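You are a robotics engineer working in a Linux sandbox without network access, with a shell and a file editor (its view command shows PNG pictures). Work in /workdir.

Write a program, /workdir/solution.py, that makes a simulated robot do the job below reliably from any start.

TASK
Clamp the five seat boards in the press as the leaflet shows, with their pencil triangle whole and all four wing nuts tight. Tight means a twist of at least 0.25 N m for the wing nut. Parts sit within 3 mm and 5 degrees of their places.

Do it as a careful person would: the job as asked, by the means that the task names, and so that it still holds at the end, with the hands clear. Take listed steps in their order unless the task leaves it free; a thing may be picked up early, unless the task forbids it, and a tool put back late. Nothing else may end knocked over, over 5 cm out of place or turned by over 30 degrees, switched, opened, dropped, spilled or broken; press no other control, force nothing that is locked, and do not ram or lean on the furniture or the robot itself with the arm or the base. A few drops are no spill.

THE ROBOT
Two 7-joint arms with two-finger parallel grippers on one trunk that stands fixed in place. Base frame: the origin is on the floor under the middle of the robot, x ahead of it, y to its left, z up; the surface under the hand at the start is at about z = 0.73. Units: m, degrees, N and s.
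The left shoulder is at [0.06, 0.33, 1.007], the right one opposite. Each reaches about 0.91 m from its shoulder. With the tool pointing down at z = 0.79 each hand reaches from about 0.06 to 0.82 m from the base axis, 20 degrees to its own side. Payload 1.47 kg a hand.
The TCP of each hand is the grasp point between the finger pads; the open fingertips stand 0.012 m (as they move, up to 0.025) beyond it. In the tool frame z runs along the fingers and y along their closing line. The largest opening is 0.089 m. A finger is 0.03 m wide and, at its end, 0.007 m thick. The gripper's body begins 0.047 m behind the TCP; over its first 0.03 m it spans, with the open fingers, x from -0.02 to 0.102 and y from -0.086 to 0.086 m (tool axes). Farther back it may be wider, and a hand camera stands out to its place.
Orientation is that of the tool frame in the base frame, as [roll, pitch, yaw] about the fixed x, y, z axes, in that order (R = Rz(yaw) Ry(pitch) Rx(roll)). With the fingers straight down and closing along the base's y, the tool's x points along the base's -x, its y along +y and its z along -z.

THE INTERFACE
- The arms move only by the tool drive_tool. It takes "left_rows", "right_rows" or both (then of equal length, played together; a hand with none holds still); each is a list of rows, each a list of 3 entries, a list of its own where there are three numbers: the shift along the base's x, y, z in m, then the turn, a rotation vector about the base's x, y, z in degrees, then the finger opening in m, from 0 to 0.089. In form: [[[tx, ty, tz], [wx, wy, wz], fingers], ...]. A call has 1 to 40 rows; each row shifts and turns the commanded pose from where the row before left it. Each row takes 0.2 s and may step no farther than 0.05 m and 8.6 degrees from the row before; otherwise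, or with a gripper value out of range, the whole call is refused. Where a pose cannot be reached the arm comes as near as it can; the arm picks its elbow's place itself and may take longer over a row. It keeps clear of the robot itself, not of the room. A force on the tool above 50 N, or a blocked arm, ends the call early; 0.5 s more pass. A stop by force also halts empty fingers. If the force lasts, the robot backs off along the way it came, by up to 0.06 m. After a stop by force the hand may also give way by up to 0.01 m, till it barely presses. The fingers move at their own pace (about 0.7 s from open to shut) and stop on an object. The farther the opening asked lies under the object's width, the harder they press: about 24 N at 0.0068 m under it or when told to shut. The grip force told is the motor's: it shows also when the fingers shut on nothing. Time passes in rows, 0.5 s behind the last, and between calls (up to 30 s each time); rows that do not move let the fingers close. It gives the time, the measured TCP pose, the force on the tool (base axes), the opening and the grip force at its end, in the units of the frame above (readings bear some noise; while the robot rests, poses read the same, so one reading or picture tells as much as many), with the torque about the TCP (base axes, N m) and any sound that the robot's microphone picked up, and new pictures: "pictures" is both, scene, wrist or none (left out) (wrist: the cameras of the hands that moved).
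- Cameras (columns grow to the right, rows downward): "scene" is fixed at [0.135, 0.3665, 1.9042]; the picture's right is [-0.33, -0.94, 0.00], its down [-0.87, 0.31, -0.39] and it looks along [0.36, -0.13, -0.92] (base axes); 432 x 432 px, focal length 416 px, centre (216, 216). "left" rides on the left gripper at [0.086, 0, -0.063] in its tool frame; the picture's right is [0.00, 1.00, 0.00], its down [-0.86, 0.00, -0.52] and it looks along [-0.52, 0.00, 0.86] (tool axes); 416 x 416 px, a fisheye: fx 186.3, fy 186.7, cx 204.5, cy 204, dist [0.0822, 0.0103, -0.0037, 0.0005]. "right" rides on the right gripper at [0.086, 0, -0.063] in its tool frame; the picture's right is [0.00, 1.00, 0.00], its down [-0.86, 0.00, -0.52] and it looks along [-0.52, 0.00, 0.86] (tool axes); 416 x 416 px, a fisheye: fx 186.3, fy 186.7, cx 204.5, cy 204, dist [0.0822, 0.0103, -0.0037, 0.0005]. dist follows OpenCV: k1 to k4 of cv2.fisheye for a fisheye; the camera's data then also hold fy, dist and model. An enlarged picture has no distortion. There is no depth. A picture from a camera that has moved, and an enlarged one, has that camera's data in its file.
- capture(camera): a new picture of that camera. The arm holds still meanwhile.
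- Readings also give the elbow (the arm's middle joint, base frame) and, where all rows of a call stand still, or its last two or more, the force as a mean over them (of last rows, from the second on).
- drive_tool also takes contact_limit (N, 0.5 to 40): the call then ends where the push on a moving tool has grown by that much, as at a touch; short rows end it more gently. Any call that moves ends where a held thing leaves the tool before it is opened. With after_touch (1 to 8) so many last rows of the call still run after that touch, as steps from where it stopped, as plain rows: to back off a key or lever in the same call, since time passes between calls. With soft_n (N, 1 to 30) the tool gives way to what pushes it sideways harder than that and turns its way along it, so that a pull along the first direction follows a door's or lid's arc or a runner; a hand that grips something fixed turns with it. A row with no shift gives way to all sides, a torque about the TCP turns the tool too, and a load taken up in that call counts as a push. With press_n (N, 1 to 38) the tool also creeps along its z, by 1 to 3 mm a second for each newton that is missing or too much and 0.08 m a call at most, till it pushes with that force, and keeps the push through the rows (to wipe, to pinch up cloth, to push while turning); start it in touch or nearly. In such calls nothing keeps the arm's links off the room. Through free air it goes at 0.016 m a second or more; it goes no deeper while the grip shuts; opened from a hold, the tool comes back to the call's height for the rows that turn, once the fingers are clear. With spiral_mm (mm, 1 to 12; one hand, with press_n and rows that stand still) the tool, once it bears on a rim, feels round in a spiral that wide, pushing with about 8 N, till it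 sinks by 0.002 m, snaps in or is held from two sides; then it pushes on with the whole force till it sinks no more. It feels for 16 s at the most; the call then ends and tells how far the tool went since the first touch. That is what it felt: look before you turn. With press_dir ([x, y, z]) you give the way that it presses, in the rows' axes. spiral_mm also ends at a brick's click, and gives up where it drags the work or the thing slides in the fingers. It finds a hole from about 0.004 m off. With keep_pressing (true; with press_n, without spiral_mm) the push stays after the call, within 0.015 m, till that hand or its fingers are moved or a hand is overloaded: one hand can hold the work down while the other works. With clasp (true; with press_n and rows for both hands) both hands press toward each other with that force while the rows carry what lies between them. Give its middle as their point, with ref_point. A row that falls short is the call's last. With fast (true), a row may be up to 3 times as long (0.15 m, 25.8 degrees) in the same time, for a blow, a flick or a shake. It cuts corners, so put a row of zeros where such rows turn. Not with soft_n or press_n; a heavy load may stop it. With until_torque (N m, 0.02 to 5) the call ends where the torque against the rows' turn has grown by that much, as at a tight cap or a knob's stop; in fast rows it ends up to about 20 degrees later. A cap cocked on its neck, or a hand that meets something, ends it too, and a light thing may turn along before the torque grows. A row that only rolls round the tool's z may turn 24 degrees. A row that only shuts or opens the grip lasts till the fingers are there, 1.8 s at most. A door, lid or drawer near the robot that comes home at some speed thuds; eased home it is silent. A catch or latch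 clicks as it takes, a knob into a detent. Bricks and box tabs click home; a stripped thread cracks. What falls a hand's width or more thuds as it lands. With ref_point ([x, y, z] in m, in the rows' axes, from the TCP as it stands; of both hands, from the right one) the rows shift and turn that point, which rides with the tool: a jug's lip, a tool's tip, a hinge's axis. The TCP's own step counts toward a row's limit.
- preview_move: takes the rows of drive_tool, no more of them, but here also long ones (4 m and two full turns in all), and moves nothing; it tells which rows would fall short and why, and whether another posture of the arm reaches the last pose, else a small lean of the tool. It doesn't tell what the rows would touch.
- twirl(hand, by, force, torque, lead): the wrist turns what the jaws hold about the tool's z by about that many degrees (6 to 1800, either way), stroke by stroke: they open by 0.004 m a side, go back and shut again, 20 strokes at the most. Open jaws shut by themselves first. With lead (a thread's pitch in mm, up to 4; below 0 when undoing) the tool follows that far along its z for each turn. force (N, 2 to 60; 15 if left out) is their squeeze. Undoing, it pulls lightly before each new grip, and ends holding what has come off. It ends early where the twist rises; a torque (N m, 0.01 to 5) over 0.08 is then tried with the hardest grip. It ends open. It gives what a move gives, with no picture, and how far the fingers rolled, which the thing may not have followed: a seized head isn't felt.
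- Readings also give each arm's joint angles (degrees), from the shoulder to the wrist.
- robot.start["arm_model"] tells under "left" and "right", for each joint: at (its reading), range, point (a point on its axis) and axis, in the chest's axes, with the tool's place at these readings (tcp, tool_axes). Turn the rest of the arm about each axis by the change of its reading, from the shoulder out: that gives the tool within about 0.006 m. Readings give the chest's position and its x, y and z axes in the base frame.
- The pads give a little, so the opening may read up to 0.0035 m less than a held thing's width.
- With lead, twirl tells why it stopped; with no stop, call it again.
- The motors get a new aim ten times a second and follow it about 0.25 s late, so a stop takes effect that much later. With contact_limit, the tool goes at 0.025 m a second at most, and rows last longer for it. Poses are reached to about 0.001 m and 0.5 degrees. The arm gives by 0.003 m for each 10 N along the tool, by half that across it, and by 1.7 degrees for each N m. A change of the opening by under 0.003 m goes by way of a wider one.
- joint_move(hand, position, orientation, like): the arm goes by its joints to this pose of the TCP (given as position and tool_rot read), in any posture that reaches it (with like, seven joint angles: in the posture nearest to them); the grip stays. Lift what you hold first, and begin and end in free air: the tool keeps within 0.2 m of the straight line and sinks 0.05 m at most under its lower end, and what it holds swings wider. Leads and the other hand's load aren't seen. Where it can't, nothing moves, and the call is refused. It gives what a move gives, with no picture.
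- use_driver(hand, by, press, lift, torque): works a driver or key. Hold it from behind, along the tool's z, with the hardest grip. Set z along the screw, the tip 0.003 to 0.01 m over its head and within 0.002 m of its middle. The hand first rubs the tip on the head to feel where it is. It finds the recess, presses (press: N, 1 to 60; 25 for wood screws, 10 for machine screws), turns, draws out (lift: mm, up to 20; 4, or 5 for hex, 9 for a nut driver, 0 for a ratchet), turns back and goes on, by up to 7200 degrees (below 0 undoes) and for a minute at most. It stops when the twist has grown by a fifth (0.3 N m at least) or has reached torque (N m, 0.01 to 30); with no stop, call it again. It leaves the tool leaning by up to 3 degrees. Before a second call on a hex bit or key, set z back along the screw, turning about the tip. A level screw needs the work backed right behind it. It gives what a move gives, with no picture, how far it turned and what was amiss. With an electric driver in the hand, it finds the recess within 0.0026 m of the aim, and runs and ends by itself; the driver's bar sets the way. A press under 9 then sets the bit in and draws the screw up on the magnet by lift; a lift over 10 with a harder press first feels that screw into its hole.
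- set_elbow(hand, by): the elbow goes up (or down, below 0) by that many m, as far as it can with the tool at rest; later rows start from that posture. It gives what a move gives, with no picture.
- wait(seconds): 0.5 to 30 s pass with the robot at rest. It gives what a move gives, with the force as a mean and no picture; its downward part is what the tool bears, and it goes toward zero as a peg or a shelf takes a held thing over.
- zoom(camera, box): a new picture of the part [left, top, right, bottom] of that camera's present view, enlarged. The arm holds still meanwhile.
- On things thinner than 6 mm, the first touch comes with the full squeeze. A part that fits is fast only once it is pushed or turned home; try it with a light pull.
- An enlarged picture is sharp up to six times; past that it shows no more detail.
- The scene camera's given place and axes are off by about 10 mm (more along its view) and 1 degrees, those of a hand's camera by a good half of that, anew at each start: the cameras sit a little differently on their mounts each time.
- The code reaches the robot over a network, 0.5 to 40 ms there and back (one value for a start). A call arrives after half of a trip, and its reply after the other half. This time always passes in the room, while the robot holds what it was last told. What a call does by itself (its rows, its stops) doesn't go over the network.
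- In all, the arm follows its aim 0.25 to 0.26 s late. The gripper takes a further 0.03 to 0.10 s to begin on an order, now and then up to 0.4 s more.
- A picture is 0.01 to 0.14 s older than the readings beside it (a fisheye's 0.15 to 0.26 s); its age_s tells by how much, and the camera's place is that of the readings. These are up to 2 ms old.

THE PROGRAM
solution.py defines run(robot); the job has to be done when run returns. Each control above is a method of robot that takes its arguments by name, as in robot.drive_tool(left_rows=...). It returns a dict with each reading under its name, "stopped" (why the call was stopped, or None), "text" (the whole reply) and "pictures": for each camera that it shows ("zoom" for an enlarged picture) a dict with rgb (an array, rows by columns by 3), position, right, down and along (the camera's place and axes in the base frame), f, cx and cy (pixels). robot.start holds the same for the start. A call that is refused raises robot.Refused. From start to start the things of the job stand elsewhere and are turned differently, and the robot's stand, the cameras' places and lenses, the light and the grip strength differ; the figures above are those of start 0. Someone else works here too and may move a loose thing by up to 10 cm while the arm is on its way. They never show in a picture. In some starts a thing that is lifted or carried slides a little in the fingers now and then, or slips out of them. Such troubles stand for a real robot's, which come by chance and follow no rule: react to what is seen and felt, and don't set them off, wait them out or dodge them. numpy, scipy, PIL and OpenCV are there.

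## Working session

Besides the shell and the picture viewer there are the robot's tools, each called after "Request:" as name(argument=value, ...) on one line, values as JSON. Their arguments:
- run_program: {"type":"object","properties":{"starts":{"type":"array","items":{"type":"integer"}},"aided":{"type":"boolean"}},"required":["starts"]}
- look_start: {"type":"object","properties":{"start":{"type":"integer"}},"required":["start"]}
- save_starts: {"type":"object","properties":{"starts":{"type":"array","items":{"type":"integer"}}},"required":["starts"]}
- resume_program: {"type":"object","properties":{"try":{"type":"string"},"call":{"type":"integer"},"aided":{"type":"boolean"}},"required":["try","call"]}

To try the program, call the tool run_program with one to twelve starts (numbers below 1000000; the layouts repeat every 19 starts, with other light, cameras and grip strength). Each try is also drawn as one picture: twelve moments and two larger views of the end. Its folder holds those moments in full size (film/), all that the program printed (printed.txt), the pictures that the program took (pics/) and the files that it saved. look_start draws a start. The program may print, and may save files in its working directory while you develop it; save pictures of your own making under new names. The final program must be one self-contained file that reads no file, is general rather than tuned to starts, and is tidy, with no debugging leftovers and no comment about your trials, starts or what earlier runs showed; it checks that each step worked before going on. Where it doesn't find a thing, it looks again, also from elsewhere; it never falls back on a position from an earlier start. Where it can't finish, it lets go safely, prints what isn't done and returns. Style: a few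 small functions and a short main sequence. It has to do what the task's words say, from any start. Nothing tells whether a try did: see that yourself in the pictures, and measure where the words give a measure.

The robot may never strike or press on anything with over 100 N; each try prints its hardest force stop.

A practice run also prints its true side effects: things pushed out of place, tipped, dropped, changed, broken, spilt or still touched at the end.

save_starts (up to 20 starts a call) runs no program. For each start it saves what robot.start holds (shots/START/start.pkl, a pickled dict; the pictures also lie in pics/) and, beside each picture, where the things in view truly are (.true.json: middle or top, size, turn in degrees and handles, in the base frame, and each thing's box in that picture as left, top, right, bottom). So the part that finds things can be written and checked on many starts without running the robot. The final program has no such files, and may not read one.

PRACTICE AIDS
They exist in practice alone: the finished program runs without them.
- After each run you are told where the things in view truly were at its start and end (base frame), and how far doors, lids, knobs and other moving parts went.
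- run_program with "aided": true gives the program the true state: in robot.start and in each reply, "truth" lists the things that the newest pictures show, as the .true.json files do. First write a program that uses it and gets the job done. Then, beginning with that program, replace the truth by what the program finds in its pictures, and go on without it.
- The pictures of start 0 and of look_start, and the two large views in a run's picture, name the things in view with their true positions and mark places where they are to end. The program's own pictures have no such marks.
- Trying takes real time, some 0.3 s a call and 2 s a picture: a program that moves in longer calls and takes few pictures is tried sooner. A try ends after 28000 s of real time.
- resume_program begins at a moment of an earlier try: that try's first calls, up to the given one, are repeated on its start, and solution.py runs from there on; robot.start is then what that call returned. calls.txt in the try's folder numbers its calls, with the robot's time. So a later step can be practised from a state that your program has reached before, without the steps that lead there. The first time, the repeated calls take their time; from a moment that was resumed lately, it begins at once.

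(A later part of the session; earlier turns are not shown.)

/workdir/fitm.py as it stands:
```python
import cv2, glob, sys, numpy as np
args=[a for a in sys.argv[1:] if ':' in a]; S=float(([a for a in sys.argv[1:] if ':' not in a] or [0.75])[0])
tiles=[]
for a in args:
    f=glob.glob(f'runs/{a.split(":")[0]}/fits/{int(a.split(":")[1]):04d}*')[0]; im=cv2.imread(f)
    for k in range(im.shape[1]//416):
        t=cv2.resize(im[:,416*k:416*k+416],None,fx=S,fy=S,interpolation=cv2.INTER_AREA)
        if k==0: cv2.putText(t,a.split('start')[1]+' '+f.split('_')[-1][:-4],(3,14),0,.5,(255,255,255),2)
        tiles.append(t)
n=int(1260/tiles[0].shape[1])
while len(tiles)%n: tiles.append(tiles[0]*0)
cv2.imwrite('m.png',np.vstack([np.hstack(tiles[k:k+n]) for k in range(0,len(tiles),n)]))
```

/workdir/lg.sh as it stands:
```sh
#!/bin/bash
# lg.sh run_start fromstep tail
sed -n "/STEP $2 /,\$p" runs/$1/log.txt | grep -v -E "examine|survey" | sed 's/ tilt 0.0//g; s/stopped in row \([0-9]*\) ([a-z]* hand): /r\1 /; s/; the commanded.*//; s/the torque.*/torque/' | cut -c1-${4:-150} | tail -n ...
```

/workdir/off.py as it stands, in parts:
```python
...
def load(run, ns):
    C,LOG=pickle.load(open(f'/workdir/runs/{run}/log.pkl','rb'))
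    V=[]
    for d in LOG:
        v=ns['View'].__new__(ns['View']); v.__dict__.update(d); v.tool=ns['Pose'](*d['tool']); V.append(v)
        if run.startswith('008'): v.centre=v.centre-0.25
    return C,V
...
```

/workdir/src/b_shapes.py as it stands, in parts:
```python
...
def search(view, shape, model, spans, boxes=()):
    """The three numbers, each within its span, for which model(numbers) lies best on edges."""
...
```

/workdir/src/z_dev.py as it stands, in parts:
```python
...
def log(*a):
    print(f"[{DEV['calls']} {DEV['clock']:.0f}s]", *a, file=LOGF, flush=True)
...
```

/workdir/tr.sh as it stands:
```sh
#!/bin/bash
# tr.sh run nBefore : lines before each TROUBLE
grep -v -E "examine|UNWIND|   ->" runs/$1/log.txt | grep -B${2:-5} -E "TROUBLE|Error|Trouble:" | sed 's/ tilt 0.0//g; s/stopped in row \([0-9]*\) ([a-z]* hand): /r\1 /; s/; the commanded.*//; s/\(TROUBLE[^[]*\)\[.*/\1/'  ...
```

```bash
cd /workdir; ./lg.sh 021_start6 15 90 170 | grep -E "wring|NOT|STEP" | tail -22; for r in 23 34 8 19; do echo "== $r"; ./tr.sh 021_start$r 9 170 | grep -v -E '^\s+(File|~|hold|raise|ok|step|put_in|return)|^$|Traceback|During|RuntimeError|^--' | tail -11; done
```

```text
[579 1128s] STEP 15 screw_on
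[594 1178s]    wring 50 49.9 twist 0.049 [ 0.05 -0.14  0.05] [ 1.6 -0.9  2. ] 0.0038 [0.1, 0.5, 34.0]
[611 1253s] STEP 16 tighten_all
[619 1273s]    wring 90 90.2 twist 0.049 [ 0.01 -0.01  0.05] [ 2.7  1.4 -0.4] 0.004 [0.0, 0.4, 37.3]
[625 1288s]    wring 90 90.0 twist 0.03 [ 0.01 -0.01  0.03] [-1.7 -3.8  0. ] 0.004 [0.0, 0.3, 37.8]
[633 1308s]    wring 90 54.2 twist 0.07 [0.05 0.18 0.09] [-0.5  3.6 -0.1] 0.0055 [-6.1, 3.8, 39.2]
[639 1322s]    wring 90 89.9 twist 0.09 [-0.01 -0.01  0.09] [-0.2 -0.1  0.8] 0.0041 [0.1, 0.4, 36.6]
[648 1342s]    wring 90 36.2 twist -0.111 [ 0.01 -0.16 -0.11] [0.3 0.6 0.6] 0.0039 [-0.8, 0.4, 36.9]
[655 1355s]    wring 90 41.0 twist -0.04 [-0.01 -0.12 -0.04] [1.3 0.3 0.5] 0.0038 [0.2, 0.3, 37.0]
[664 1376s]    wring 90 53.6 twist 0.301 [0.16 0.2  0.27] [-5.7 -2.4  0. ] 0.0056 [-5.9, 3.0, 38.3]
[671 1392s]    wring 90 72.4 twist -0.151 [ 0.04 -0.16 -0.15] [ 0.8 -0.6  0.7] 0.004 [0.2, 0.8, 36.5]
[680 1408s]    wring 90 0.5 twist 0.201 [-0.01 -0.02  0.2 ] [-2.8 -1.2  2.2] 0.004 [-0.1, 0.4, 36.7]
[686 1415s]    wring 90 1.3 twist -0.099 [ 0.01  0.16 -0.1 ] [-2.1 -0.2  0.1] 0.004 [0.2, 0.4, 37.6]
[696 1437s]    wring 90 38.1 twist 0.043 [0.16 0.04 0.03] [-1.7 -1.8  0.3] 0.0047 [-6.0, 1.4, 39.1]
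[704 1447s]    wring 90 1.2 twist -0.239 [ 0.02 -0.22 -0.24] [-1.2 -0.7 -0.1] 0.0041 [0.1, 0.8, 37.2]
[713 1462s]    wring 90 0.4 twist 0.221 [-0.01  0.23  0.22] [-1.3 -0.2  1.9] 0.0039 [-0.3, 0.4, 37.3]
[719 1470s]    wring 90 0.5 twist 0.26 [-0.01 -0.27  0.26] [0.  0.2 0.1] 0.004 [0.3, 0.3, 36.9]
[727 1486s]    wring 90 11.1 twist 0.104 [-0.08 -0.09  0.11] [-0.5  0.7 -0.1] 0.0043 [-6.8, -2.8, 40.1]
== 23
[417 612s]    stop: r3 touch; the c
[417 612s]    lowered [0.7, 0.4, 4.3] [-0.3 -0.1  1.2]
[419 614s]    in hand 0.77 [-0.2, 0.0, -0.1] [-0.  -0.3 -0. ] moved 0.1 washer 0.77 [569.9, 198.0, 841.3] yaw 29.7 tilt 0.1
[421 617s]    stop: r9 touch; the c
[421 617s]    lowered [0.6, -0.1, 4.3] [ 0.3 -0.4  0.5]
[422 623s]    stop: r3 it sank and bears again, or is held from two sides; the comm
[422 623s]    spiral [-0.2, -0.2, 4.7] [ 1.  -0.5  2.9]
[423 624s]    stop: r3 touch; the c
[423 624s]    lowered [-0.0, 0.2, 4.6] [-0.4 -1.6  3.2]
[423 624s] TROUBLE the washer does not go into its place 
<run_path>.Trouble: the washer does not go into its place
== 34
[436 557s]    spiral [-5.4, 0.0, 17.0] [ 0.9 -6.   7.8]
[437 558s]    stop: r3 touch; the c
[437 558s]    lowered [-0.2, 0.1, 16.9] [ 0.3 -0.1  0.6]
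[440 560s]    in hand 0.69 [-0.0, -39.4, -11.7] [ 0.   -5.72 -0.  ] moved 8.1 bar 0.69 [720.3, 109.8, 829.3] yaw 90.0 tilt 6.0
[442 565s]    stop: r13 touch; the 
[442 565s]    lowered [1.3, -1.8, 17.5] [ 0.5 -0.4  0.6]
[443 582s]    spiral [-2.9, 4.5, 18.5] [-2.2 -1.7  8.6]
[444 583s]    stop: r3 touch; the c
[444 583s]    lowered [0.8, -0.2, 18.5] [ 0.1 -2.3  1.6]
[444 583s] TROUBLE the bar does not go into its place 
<run_path>.Trouble: the bar does not go into its place
== 8
[320 441s] TROUBLE the bar has moved 
[376 564s] sighted True bar 1.00 [621.0, 146.7, 772.0] yaw 90.1
[376 564s] STEP 8 lay_washer
[376 564s] TAKE washer left pitch 8 at [2.6, -2.6, 28.0] open 0.044 skew 0 from [424.2, -280.4, 730.0] yaw -14.5 [770.1, 299.2, 798.0] yaw 40.1
[381 577s] sighted True washer 1.00 [424.3, -281.0, 730.0] yaw -26.0
[384 580s] sighted True washer 1.00 [423.9, -281.1, 730.0] yaw -34.6
[390 604s]    in hand 0.89 [2.6, -0.2, 3.3] [-0.    1.41 -0.  ] moved 0.5 washer 0.89 [772.6, 299.1, 843.4] yaw 39.9 tilt 1.3
[392 608s]    stop: r10 touch; the 
[392 608s]    lowered [0.2, -1.0, -0.1] [-0.1 -0.1  0. ]
[395 610s] sighted False washer 0.50 [770.7, 297.9, 798.0] yaw 34.5
[395 610s] TROUBLE the washer is not seen in its place 
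== 19
[200 245s]    gap [1.0, -24.5, 0.0]
[202 254s]    stop: r21 touch; the 
[202 254s]    pushed [0.1, 1.7, 0.0] [ 0.2 -1.5  0.4]
[208 257s] sighted True board 3 1.00 [645.7, 212.0, 752.0] yaw 0.2
[208 257s]    gap [0.7, 0.7, 0.0]
[208 257s] STEP 3 lay_board
[208 257s] TAKE board 4 left pitch 0 at [0.0, 0.0, 31.6] open 0.058 skew 0 from [421.0, 358.9, 730.0] yaw 120.3 [645.1, 141.3, 752.0] yaw 0.1
[212 265s] sighted True board 4 1.00 [421.4, 357.9, 730.0] yaw 120.2
[214 267s]    stop: r4 touch; the c
[214 267s] TROUBLE something is in the way of the board 4 
```

```bash
cd /workdir && ./lg.sh 021_start34 6 80 170 | grep -v -E '^\s+(File|~|hold|raise|ok|step|put_in|return)|^$|Traceback|During|stop:' | head -22; echo; ./lg.sh 021_start23 10 80 170 | grep -v "stop:" | head -14; echo; ./lg.sh 021_start35 7 400 170 | grep -B3 -E "TROUBLE" | grep -v "^--" | cut -c1-150; ls runs/021_start34/fits | tail -4; ls runs/021_*/drops
```

```text
[411 492s] STEP 6 lay_bar
[411 492s] TAKE bar left pitch 32 at [2.6, -0.0, 43.2] open 0.039 skew 0 from [688.8, -92.6, 730.0] yaw 177.5 [720.2, 146.8, 772.0] yaw 90.0
[415 495s] sighted True bar 0.86 [679.4, -92.3, 730.0] yaw 177.9
[419 498s] sighted True bar 0.76 [677.6, -92.4, 730.0] yaw 177.8
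[425 512s]    in hand 0.75 [0.0, -3.5, 2.7] [ 0.   -3.44 -0.  ] moved 2.1 bar 0.75 [720.8, 143.5, 843.4] yaw 90.5 tilt 3.7
[427 515s]    lowered [-0.2, 0.1, 46.4] [-1.9 -0.6  0.5]
[428 532s]    spiral [-0.6, 0.6, 45.3] [ 2.3 -0.3  6.3]
[429 533s]    lowered [-1.0, -0.3, 45.3] [0.7 1.3 1.5]
[432 535s]    in hand 0.67 [0.0, -8.5, -3.9] [ 0.   -0.23 -0.  ] moved 2.8 bar 0.67 [718.8, 138.3, 836.4] yaw 90.5 tilt 0.8
[435 540s]    lowered [-0.5, 1.5, 17.2] [-0.1 -0.1  0.6]
[436 557s]    spiral [-5.4, 0.0, 17.0] [ 0.9 -6.   7.8]
[437 558s]    lowered [-0.2, 0.1, 16.9] [ 0.3 -0.1  0.6]
[440 560s]    in hand 0.69 [-0.0, -39.4, -11.7] [ 0.   -5.72 -0.  ] moved 8.1 bar 0.69 [720.3, 109.8, 829.3] yaw 90.0 tilt 6.0
[442 565s]    lowered [1.3, -1.8, 17.5] [ 0.5 -0.4  0.6]
[443 582s]    spiral [-2.9, 4.5, 18.5] [-2.2 -1.7  8.6]
[444 583s]    lowered [0.8, -0.2, 18.5] [ 0.1 -2.3  1.6]
[444 583s] TROUBLE the bar does not go into its place ['    ~~~~^^^^^^^^^^^^^^', '  File "solution.py", line 1397, in lay_bar', '    put_in(bench, BAR, goals, over_stud)[
<run_path>.Trouble: the bar does not go into its place
RuntimeError: still holding

[394 562s] STEP 10 lay_washer
[394 562s] TAKE washer left pitch 0 at [0.0, 0.0, 26.1] open 0.044 skew 0 from [405.1, -95.6, 730.0] yaw -14.4 [570.2, 198.4, 798.0] yaw 29.8
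[398 572s] sighted True washer 1.00 [405.5, -95.2, 730.0] yaw -25.9
[401 575s] sighted True washer 0.97 [403.7, -95.9, 730.0] yaw -25.9
[406 590s]    in hand 1.0 [2.1, -0.6, 1.8] [ 0.    0.11 -0.  ] moved 0.4 washer 1.00 [571.9, 198.5, 842.1] yaw 29.6 tilt 0.2
[408 592s]    lowered [0.7, 0.4, 16.9] [ 0.3 -0.6  0.4]
[409 595s]    spiral [-0.7, 0.8, 7.9] [ 0.3 -0.6 -0.5]
[410 596s]    lowered [0.0, 0.0, 8.0] [-1.3 -0.1  0.3]
[412 598s]    in hand 0.73 [0.4, -0.1, 1.9] [ -0.  -15.5   0. ] moved 2.7 washer 0.73 [570.7, 199.3, 844.2] yaw 30.9 tilt 15.6
[415 601s]    lowered [0.8, -0.5, 18.7] [-0.3 -0.3 -0.1]
[416 611s]    spiral [0.3, -0.4, 4.5] [-1.7  0.5  2.3]
[417 612s]    lowered [0.7, 0.4, 4.3] [-0.3 -0.1  1.2]
[419 614s]    in hand 0.77 [-0.2, 0.0, -0.1] [-0.  -0.3 -0. ] moved 0.1 washer 0.77 [569.9, 198.0, 841.3] yaw 29.7 tilt 0.1
[421 617s]    lowered [0.6, -0.1, 4.3] [ 0.3 -0.4  0.5]

[353 504s]    -> [-27.  -27.7   0.3 134.3   0.2  73.5 -26.8] [360.5, 480.3, 1020.0]
[357 508s] sighted True bar 0.96 [643.9, -254.5, 730.0] yaw -0.7
[362 512s] sighted True bar 0.82 [640.2, -254.3, 730.0] yaw -0.5
[362 512s] TROUBLE the bar has moved ['                 ~~~~~^^^^^^^^^^^^^^^^^^^^', '  File "solution.py", line 1300, in fetch', '    hold.take()', ' 
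[372 517s] TAKE bar right pitch 0 at [55.6, 0.0, 38.4] open 0.048 skew 0 from [643.2, -254.2, 730.0] yaw -0.6 [569.8, 46.5, 772.0] yaw 90.1
[376 521s] sighted True bar 0.84 [644.5, -254.3, 730.0] yaw -0.6
[380 524s] sighted True bar 0.82 [640.0, -254.4, 730.0] yaw -0.5
[380 524s] TROUBLE the bar has moved ['                 ~~~~~^^^^^^^^^^^^^^^^^^^^', '  File "solution.py", line 1300, in fetch', '    hold.take()', ' 
[460 681s] STEP 11 lay_washer
[460 681s] RELAY washer right pitch 16 at [2.7, 0.0, 29.5] open 0.044 skew 0 from [826.9, -425.0, 730.0] yaw -14.5 [580.0, -200.0, 730.0] yaw 0.0
[464 690s] sighted False washer 0.36 [826.6, -424.9, 730.0] yaw -26.1
[464 690s] TROUBLE the washer is not where it was ['    ~~~~~^^^^^^^^^^^^^', '  File "solution.py", line 1258, in relay', '    hold.take()', '    ~~~~
[503 745s] sighted True wing nut 0.91 [410.3, -122.8, 730.0] yaw 108.0
[506 748s] sighted True wing nut 0.74 [409.4, -123.6, 730.0] yaw 108.0
[508 752s]    stop: r8 the held thing left the tool
[508 752s] TROUBLE the left hand was stopped: r8 the held thing left the tool
[527 784s] sighted True wing nut 0.87 [411.1, -119.8, 730.0] yaw 107.9
[530 787s] sighted True wing nut 0.74 [410.7, -119.7, 730.0] yaw 107.6
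[532 793s]    stop: r19 the held thing left the tool
[532 793s] TROUBLE the left hand was stopped: r19 the held thing left the tool
[614 1066s] sighted True wing nut 0.85 [580.6, -310.3, 730.0] yaw 57.1
[617 1069s] sighted True wing nut 0.94 [580.5, -310.6, 730.0] yaw 57.2
[619 1072s]    stop: r8 the held thing left the tool
[619 1072s] TROUBLE the right hand was stopped: r8 the held thing left the tool
[703 1274s] STEP 15 screw_on
[703 1274s] TAKE wing nut right pitch 0 at [0.0, 0.0, 37.2] open 0.035 skew 0 from [597.0, -315.2, 730.0] yaw 82.6 [570.0, -105.5, 815.5] yaw 50.1
[705 1278s] sighted False wing nut 0.38 [600.7, -318.7, 730.0] yaw 83.5
[705 1278s] TROUBLE the wing nut is not where it was ['                 ~~~~~^^^^^^^^^^^^^^^^^^^', '  File "solution.py", line 1300, in fetch', '    h
[713 1290s]    -> [-26.8 -27.9   0.3 134.6   0.   73.3 -26.8] [360.1, -480.3, 1019.8]
[750 1353s] TAKE wing nut right pitch 0 at [0.0, 0.0, 37.2] open 0.035 skew 0 from [597.0, -315.3, 730.0] yaw 82.6 [570.0, -105.5, 815.5] yaw 50.1
[752 1360s] sighted False wing nut 0.38 [601.9, -317.6, 730.0] yaw 84.4
[752 1360s] TROUBLE the wing nut is not where it was ['                 ~~~~~^^^^^^^^^^^^^^^^^^^', '  File "solution.py", line 1300, in fetch', '    h
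[796 1433s] TAKE wing nut right pitch 0 at [0.0, 0.0, 37.2] open 0.035 skew 0 from [597.3, -315.2, 730.0] yaw 82.3 [570.0, -105.5, 815.5] yaw 50.1
[798 1440s] sighted False wing nut 0.36 [601.3, -320.7, 730.0] yaw 75.0
[798 1440s] TROUBLE the wing nut is not where it was ['                 ~~~~~^^^^^^^^^^^^^^^^^^^', '  File "solution.py", line 1300, in fetch', '    h
0419_si_bar_0.76.jpg
0425_hand_bar_0.75.jpg
0432_hand_bar_0.67.jpg
0440_hand_bar_0.69.jpg
runs/021_start35/drops:
0521.jpg
0521.pkl
0547.jpg
0547.pkl
0631.jpg
0631.pkl

runs/021_start8/drops:
0144.jpg
0144.pkl
```

```bash
cd /workdir && grep -n "bar" runs/021_start34/log.txt | head -12 | cut -c1-120; python fitm.py 021_start34:415 021_start34:419 021_start34:425 021_start35:362 0.75
```

```text
11:[59 77s] examine bar 0.22 [1059.0, 435.3, 730.0] yaw 90.0 tilt 0.0
12:[60 77s] examine bar 0.21 [1074.8, 403.3, 730.0] yaw 111.5 tilt 0.0
19:[71 91s] examine bar 0.46 [568.7, -146.9, 730.0] yaw -0.2 tilt 0.0
29:[82 98s] examine bar 1.00 [658.0, -146.9, 730.0] yaw 179.9 tilt 0.0
30:[83 98s] examine bar 0.88 [694.7, -92.7, 730.0] yaw 177.7 tilt 0.0
86:[153 155s] sighted True bar 1.00 [657.2, -146.6, 730.0] yaw 179.8 tilt 0.0
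87:[154 155s] sighted True bar 0.80 [688.8, -92.6, 730.0] yaw 177.5 tilt 0.0
199:[411 492s] STEP 6 lay_bar
200:[411 492s] TAKE bar left pitch 32 at [2.6, -0.0, 43.2] open 0.039 skew 0 from [688.8, -92.6, 730.0] yaw 177.5 tilt 0
201:[415 495s] sighted True bar 0.86 [679.4, -92.3, 730.0] yaw 177.9 tilt 0.0
202:[419 498s] sighted True bar 0.76 [677.6, -92.4, 730.0] yaw 177.8 tilt 0.0
203:[425 512s]    in hand 0.75 [0.0, -3.5, 2.7] [ 0.   -3.44 -0.  ] moved 2.1 bar 0.75 [720.8, 143.5, 843.4] yaw 90.5 ti
```

View /workdir/m.png

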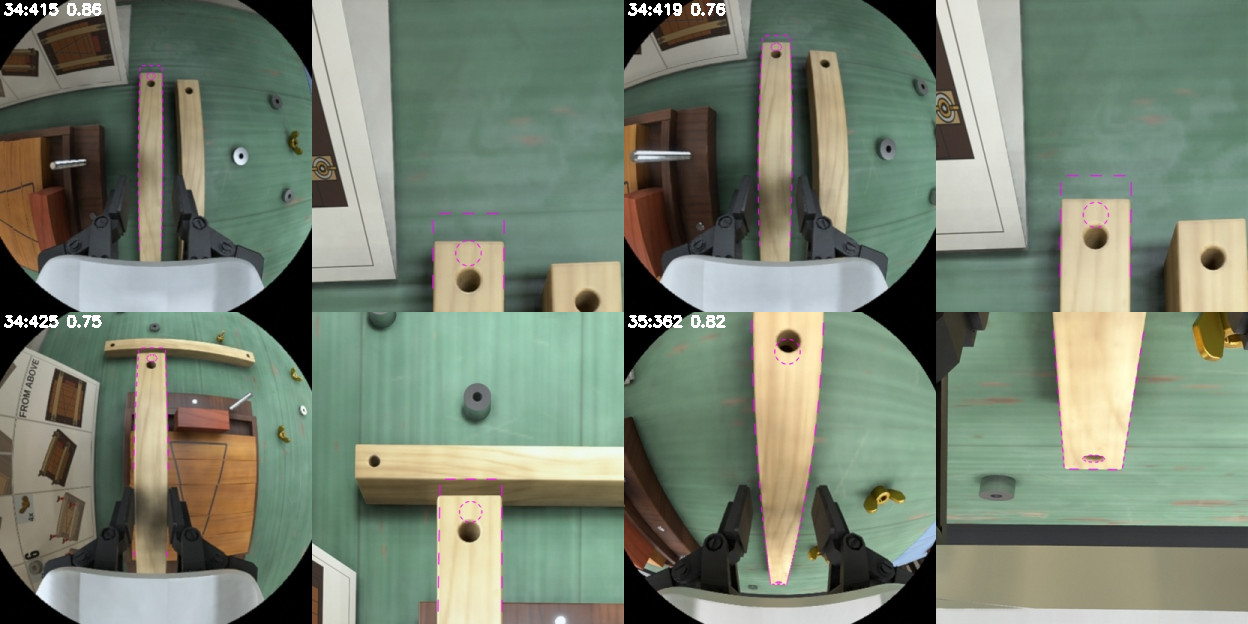

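```bash
cd /workdir && for r in 35 6 8; do echo "== $r"; grep "in hand" runs/021_start$r/log.txt | sed 's/.*in hand \([0-9.]*\) \[[^,]*, [^,]*, \([^]]*\)\].*moved \([0-9.]*\) \([a-z]*\).*/\4 \2/' | tr '\n' ';'; echo; sed -n '/STEP 12 /,$p' runs/021_start$r/log.txt | grep -E "lowered|spiral|pull|NOT" | cut -c1-90; done; python - <<'E'
import glob,pickle,numpy as np
for f in sorted(glob.glob('/workdir/runs/02*/drops/*.pkl')):
    d=pickle.load(open(f,'rb')); near=d['near'][0]
    name={'wedge':'wedge block','bar':'clamping bar','washer':'thick washer','wing nut':'wing nut'}.get(d['kind'],'seat board')
    T=[t for t in d['truth'] if t['name']==name]
    t=min(T,key=lambda t:np.linalg.norm(np.array(t['centre'])-near)) if T else None
    print(f[14:-4].replace('/drops',''),d['kind'],(near*1000).round().astype(int),t and (np.round((np.array(t['centre'])[:2]-near[:2])*1000).astype(int).tolist(),t['centre'][2],t['yaw'],t.get('tilt')))
E
```

```text
== 35
board -0.5;board -0.5;board -0.5;board -0.3;board -0.6;board -2.9;wedge 0.2;wedge -0.1;bar -1.6;bar -3.7;washer 0.2;washer -0.2;washer 0.0;washer 0.4;washer 0.3;
[564 859s]    lowered [-0.6, -0.4, 3.1] [-0.4 -0.2 -0.7]
[565 876s]    spiral [-0.5, -0.6, 0.6] [ 3.9 -0.9  5.1] None
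[567 880s]    pull [-0.6, 0.4, 0.5] [0.0, 0.1, 0.0] [ 0.6 -0.9 -0.6]
[593 977s]    lowered [0.3, 0.7, 1.8] [-0.4 -0.5  1.8]
[594 983s]    spiral [-0.1, -0.7, -2.4] [-0.4 -0.9  1. ] stopped in row 3 (right hand): it
[596 987s]    pull [-0.2, -0.5, -2.6] [0.0, 0.0, 0.0] [ 1.5  0.7 -5.8]
[685 1190s]    lowered [1.3, -0.4, 0.0] [ 2.6  1.3 -2.3]
[686 1196s]    spiral [1.2, -0.4, -2.0] [ 0.1 -0.7  0. ] stopped in row 3 (right hand): it
[688 1200s]    pull [0.8, -0.3, -2.0] [0.0, 0.0, 0.1] [ 2.9  4.8 -3.6]
== 6
board 0.5;board 0.8;board 0.8;board 0.5;board 0.3;board -0.2;wedge -0.6;wedge -0.2;bar 1.2;bar -2.3;washer 0.1;washer 0.9;washer 1.7;washer -0.7;washer 10.0;washer 1.3;
[484 788s]    lowered [-0.8, -0.4, -0.4] [-0.8 -0.2  0. ]
[485 805s]    spiral [-1.0, -0.2, -3.2] [-5.8 -2.3  7.3] None
[487 809s]    pull [-1.1, 0.8, -3.3] [0.0, 0.0, 0.1] [ 3.3 -1.7 -6. ]
[514 907s]    lowered [0.0, 0.4, -0.2] [0.3 0.  0.1]
[515 915s]    spiral [0.3, 0.2, -2.5] [ 0.1 -0.1 -0.1] stopped in row 3 (right hand): it s
[517 919s]    pull [0.1, 0.1, -2.3] [0.0, 0.0, 0.1] [ 0.1 -0.4 -5.2]
[544 1013s]    lowered [1.3, -0.4, -0.4] [ 0.5 -1.   0.3]
[560 1045s]    lowered [-0.1, 0.2, -0.3] [ 0.2 -0.5  0.4]
[561 1050s]    spiral [-0.1, 0.1, -2.4] [0.  0.3 0.1] stopped in row 3 (left hand): it san
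[563 1054s]    pull [-0.3, 0.4, -2.4] [-0.1, 0.0, 0.0] [ 5.7 -0.4 -7.6]
[592 1158s]    lowered [-0.1, 0.1, -0.1] [0.2 0.8 0.2]
[593 1175s]    spiral [0.0, -0.1, -2.9] [-0.6 -2.8  5.7] None
[595 1179s]    pull [-0.3, 0.3, -3.1] [0.0, 0.0, 0.0] [ 4.4  1.4 -4.7]
== 8
board 0.3;board 0.4;board 0.5;board 0.3;board -4.6;board -0.5;wedge -0.1;bar -2.3;bar -0.6;washer 3.3;
020_start100/0142 board 2 [620 479 758] ([15, -10], 0.74, -5.0, 0)
020_start100/0176 board 3 [490  52 785] ([-8, -18], 0.744, 8.0, 2)
020_start101/0259 board 4 [650 141 797] ([-3, -1], 0.768, -89.0, 3)
020_start101/0287 board 5 [519 203 786] ([-66, 27], 0.74, -180.0, 180)
020_start101/0317 wedge [432  42 759] ([-8, -24], 0.753, -13.0, 0)
020_start101/0346 bar [687 151 828] ([-28, -25], 0.792, -73.0, 3)
020_start101/0375 bar [344 112 759] ([-13, -17], 0.743, 74.0, 0)
020_start101/0403 washer [709 341 828] ([2, 172], 0.742, 96.0, 90)
020_start101/0429 washer [720  45 829] ([20, -54], 0.734, 160.0, 0)
020_start101/0457 washer [ 499 -119  758] ([1, -22], 0.734, 0.0, 0)
020_start101/0489 washer [569  45 842] ([1, -1], 0.756, 62.0, 0)
020_start101/0518 wing nut [601 420 769] ([-29, -24], 0.737, -34.0, 122)
020_start101/0544 wing nut [730  36 828] ([-42, -69], 0.741, 37.0, 180)
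020_start101/0576 wing nut [417  94 779] ([-13, -16], 0.741, 4.0, 0)
020_start101/0605 wing nut [600  -7 779] ([-2, -12], 0.741, 63.0, 0)
020_start102/0363 board 5 [542 101 786] ([-28, 17], 0.774, -46.0, 22)
020_start102/0394 wedge [411 -10 759] ([-7, -5], 0.753, -69.0, 0)
020_start102/0425 bar [710 139 827] ([-18, -35], 0.785, -89.0, 0)
020_start102/0455 bar [337  51 757] ([-4, -20], 0.743, 75.0, 0)
020_start102/0496 washer [677 -28 795] ([-1, -18], 0.734, -90.0, 0)
020_start102/0537 washer [529   3 828] ([-56, -1], 0.734, 64.0, 0)
020_start102/0568 wing nut [720 299 830] ([0, 0], 0.824, -150.0, 0)
020_start102/0592 wing nut [623 -95 758] ([-1, -20], 0.741, -130.0, 0)
020_start102/0620 wing nut [ 540 -170  758] ([4, -19], 0.741, -171.0, 0)
020_start102/0649 wing nut [513  -9 778] ([-10, -17], 0.741, -85.0, 0)
020_start29/0184 board 2 [610 404 765] ([46, 13], 0.74, 169.0, 0)
021_start35/0521 wing nut [ 416 -109  758] ([-5, -12], 0.741, 108.0, 0)
021_start35/0547 wing nut [479 -27 758] ([-12, -46], 0.741, 137.0, 0)
021_start35/0631 wing nut [ 569 -303  758] ([36, -14], 0.737, 83.0, 122)
021_start8/0144 board 2 [879 432 759] ([25, 14], 0.74, -86.0, 0)
```

```bash
cd /workdir && python - <<'E'
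import glob,re,collections
S=collections.defaultdict(list)
for f in sorted(glob.glob('runs/0[12]*/log.txt')):
    cur=None; line=[]
    for l in open(f):
        m=re.search(r'(TAKE|RELAY) (board|wedge|bar|washer|wing)',l)
        if m: cur=m[2]; continue
        if not cur: continue
        if 'FORCED' in l: cur=None; continue
        m=re.search(r'in hand ([\d.]+) \[[^,]*, [^,]*, ([^\]]*)\]',l)
        if m: z=float(m[2]); S[cur].append(z); line.append(cur[:3]+(f'{z:.0f}' if z<-2 else '')); cur=None; continue
        m=re.search(r'lowered \[[^,]*, [^,]*, ([^\]]*)\]',l)
        if m and cur=='wing': z=-float(m[1]); S[cur].append(z); line.append('win'+(f'{z:.0f}' if z<-2 else '')); cur=None; continue
        if 'left the tool' in l and 'stop:' in l: S[cur].append(None); line.append(cur[:3].upper()+'!r'+re.search(r'row (\d+)',l)[1]); cur=None
    ev=[x for x in line if len(x)>3]
    if line: print(f[5:-8],len(line),' '.join(ev), end=' | ')
print()
for k,v in S.items(): print(k,len(v),'out',sum(z is None for z in v),'slides',sorted(round(z,1) for z in v if z is not None and z<-2))
E
grep -B4 -A8 "10.0\]" runs/021_start6/log.txt | cut -c1-170 | grep -v stop: | tail -12
```

```text
010_start0 2  | 010_start12 7 WED!r7 | 012_start0 1 BOA!r14 | 012_start12 3  | 012_start5 2  | 012_start8 5  | 013_start14 1  | 013_start5 1  | 013_start6 3  | 013_start8 1  | 014_start14 9  | 014_start3 10  | 014_start5 9 wed-3 | 014_start6 9  | 014_start8 6 BOA!r36 | 016_start14 18 bar-3 | 016_start18 7  | 016_start3 17  | 016_start6 8  | 016_start9 3  | 017_start3 1 win-2 | 018_start3 1  | 019_start3 6  | 020_start100 1  | 020_start101 5  | 020_start102 5  | 020_start103 6  | 020_start104 6 boa-4 | 020_start105 2  | 020_start19 6  | 020_start20 8  | 020_start23 8 bar-10 | 020_start29 9 BOA!r20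 boa-9 boa-6 | 020_start34 1  | 020_start46 8 boa-2 | 021_start19 4  | 021_start23 12 bar-4 bar-5 | 021_start34 9 wed-3 | 021_start35 21 boa-3 bar-4 WIN!r8 WIN!r19 win-3 WIN!r8 | 021_start6 21 bar-2 | 021_start8 11 BOA!r10 boa-5 bar-2 | 
board 177 out 4 slides [-9.3, -5.6, -4.6, -4.4, -2.9, -2.3]
wedge 23 out 1 slides [-3.1, -2.8]
bar 23 out 0 slides [-9.8, -5.2, -4.1, -3.7, -3.4, -2.3, -2.3]
washer 27 out 0 slides []
wing 23 out 3 slides [-3.1, -2.5]
[429 679s] STEP 11 lay_washer
[429 679s] RELAY washer right pitch 60 at [-3.7, -13.9, 27.6] open 0.044 skew 0 from [839.0, -56.0, 730.0] yaw -14.4 tilt 0.0 [460.0, 120.0, 730.0] yaw -90.0 tilt 0.0
[433 689s] sighted True washer 0.90 [838.8, -56.9, 730.0] yaw -14.4 tilt 0.0
[436 692s] sighted True washer 0.93 [838.4, -56.1, 730.0] yaw -23.0 tilt 0.0
[441 713s]    in hand 0.62 [-1.3, 0.3, 10.0] [ -0.   -10.35  -0.  ] moved 2.0 washer 0.62 [459.1, 120.7, 767.9] yaw -90.1 tilt 10.2
[443 716s]    lowered [0.2, -0.3, 0.0] [ 0.5 -0.3  1. ]
[446 718s] sighted True washer 1.00 [462.3, 119.9, 730.0] yaw -101.9 tilt 0.0
[446 718s] TAKE washer right pitch 0 at [-0.0, -0.0, 26.1] open 0.044 skew 0 from [462.3, 119.9, 730.0] yaw -101.9 tilt 0.0 [570.2, 44.5, 798.0] yaw -110.0 tilt 0.0
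[449 722s] sighted True washer 1.00 [461.8, 120.1, 730.0] yaw -113.4 tilt 0.0
[452 725s] sighted True washer 1.00 [461.9, 119.6, 730.0] yaw -121.8 tilt 0.0
[455 735s]    in hand 0.96 [0.9, 0.8, 1.3] [-0.   -0.05 -0.  ] moved 0.4 washer 0.96 [570.1, 44.7, 843.1] yaw -110.2 tilt 0.1
```

```bash
cd /workdir && python - <<'E'
import glob,cv2,numpy as np
fs=['020_start101/drops/0287','020_start101/drops/0346','020_start101/drops/0403','020_start101/drops/0489','020_start101/drops/0518','020_start101/drops/0544','020_start102/drops/0363','020_start102/drops/0568']
ims=[cv2.resize(cv2.imread(f'runs/{f}.jpg'),None,fx=.55,fy=.55,interpolation=cv2.INTER_AREA) for f in fs]
cv2.imwrite('m.png',np.vstack([np.hstack(ims[k:k+2]) for k in range(0,8,2)]))
E
```

```text
(no output)
```

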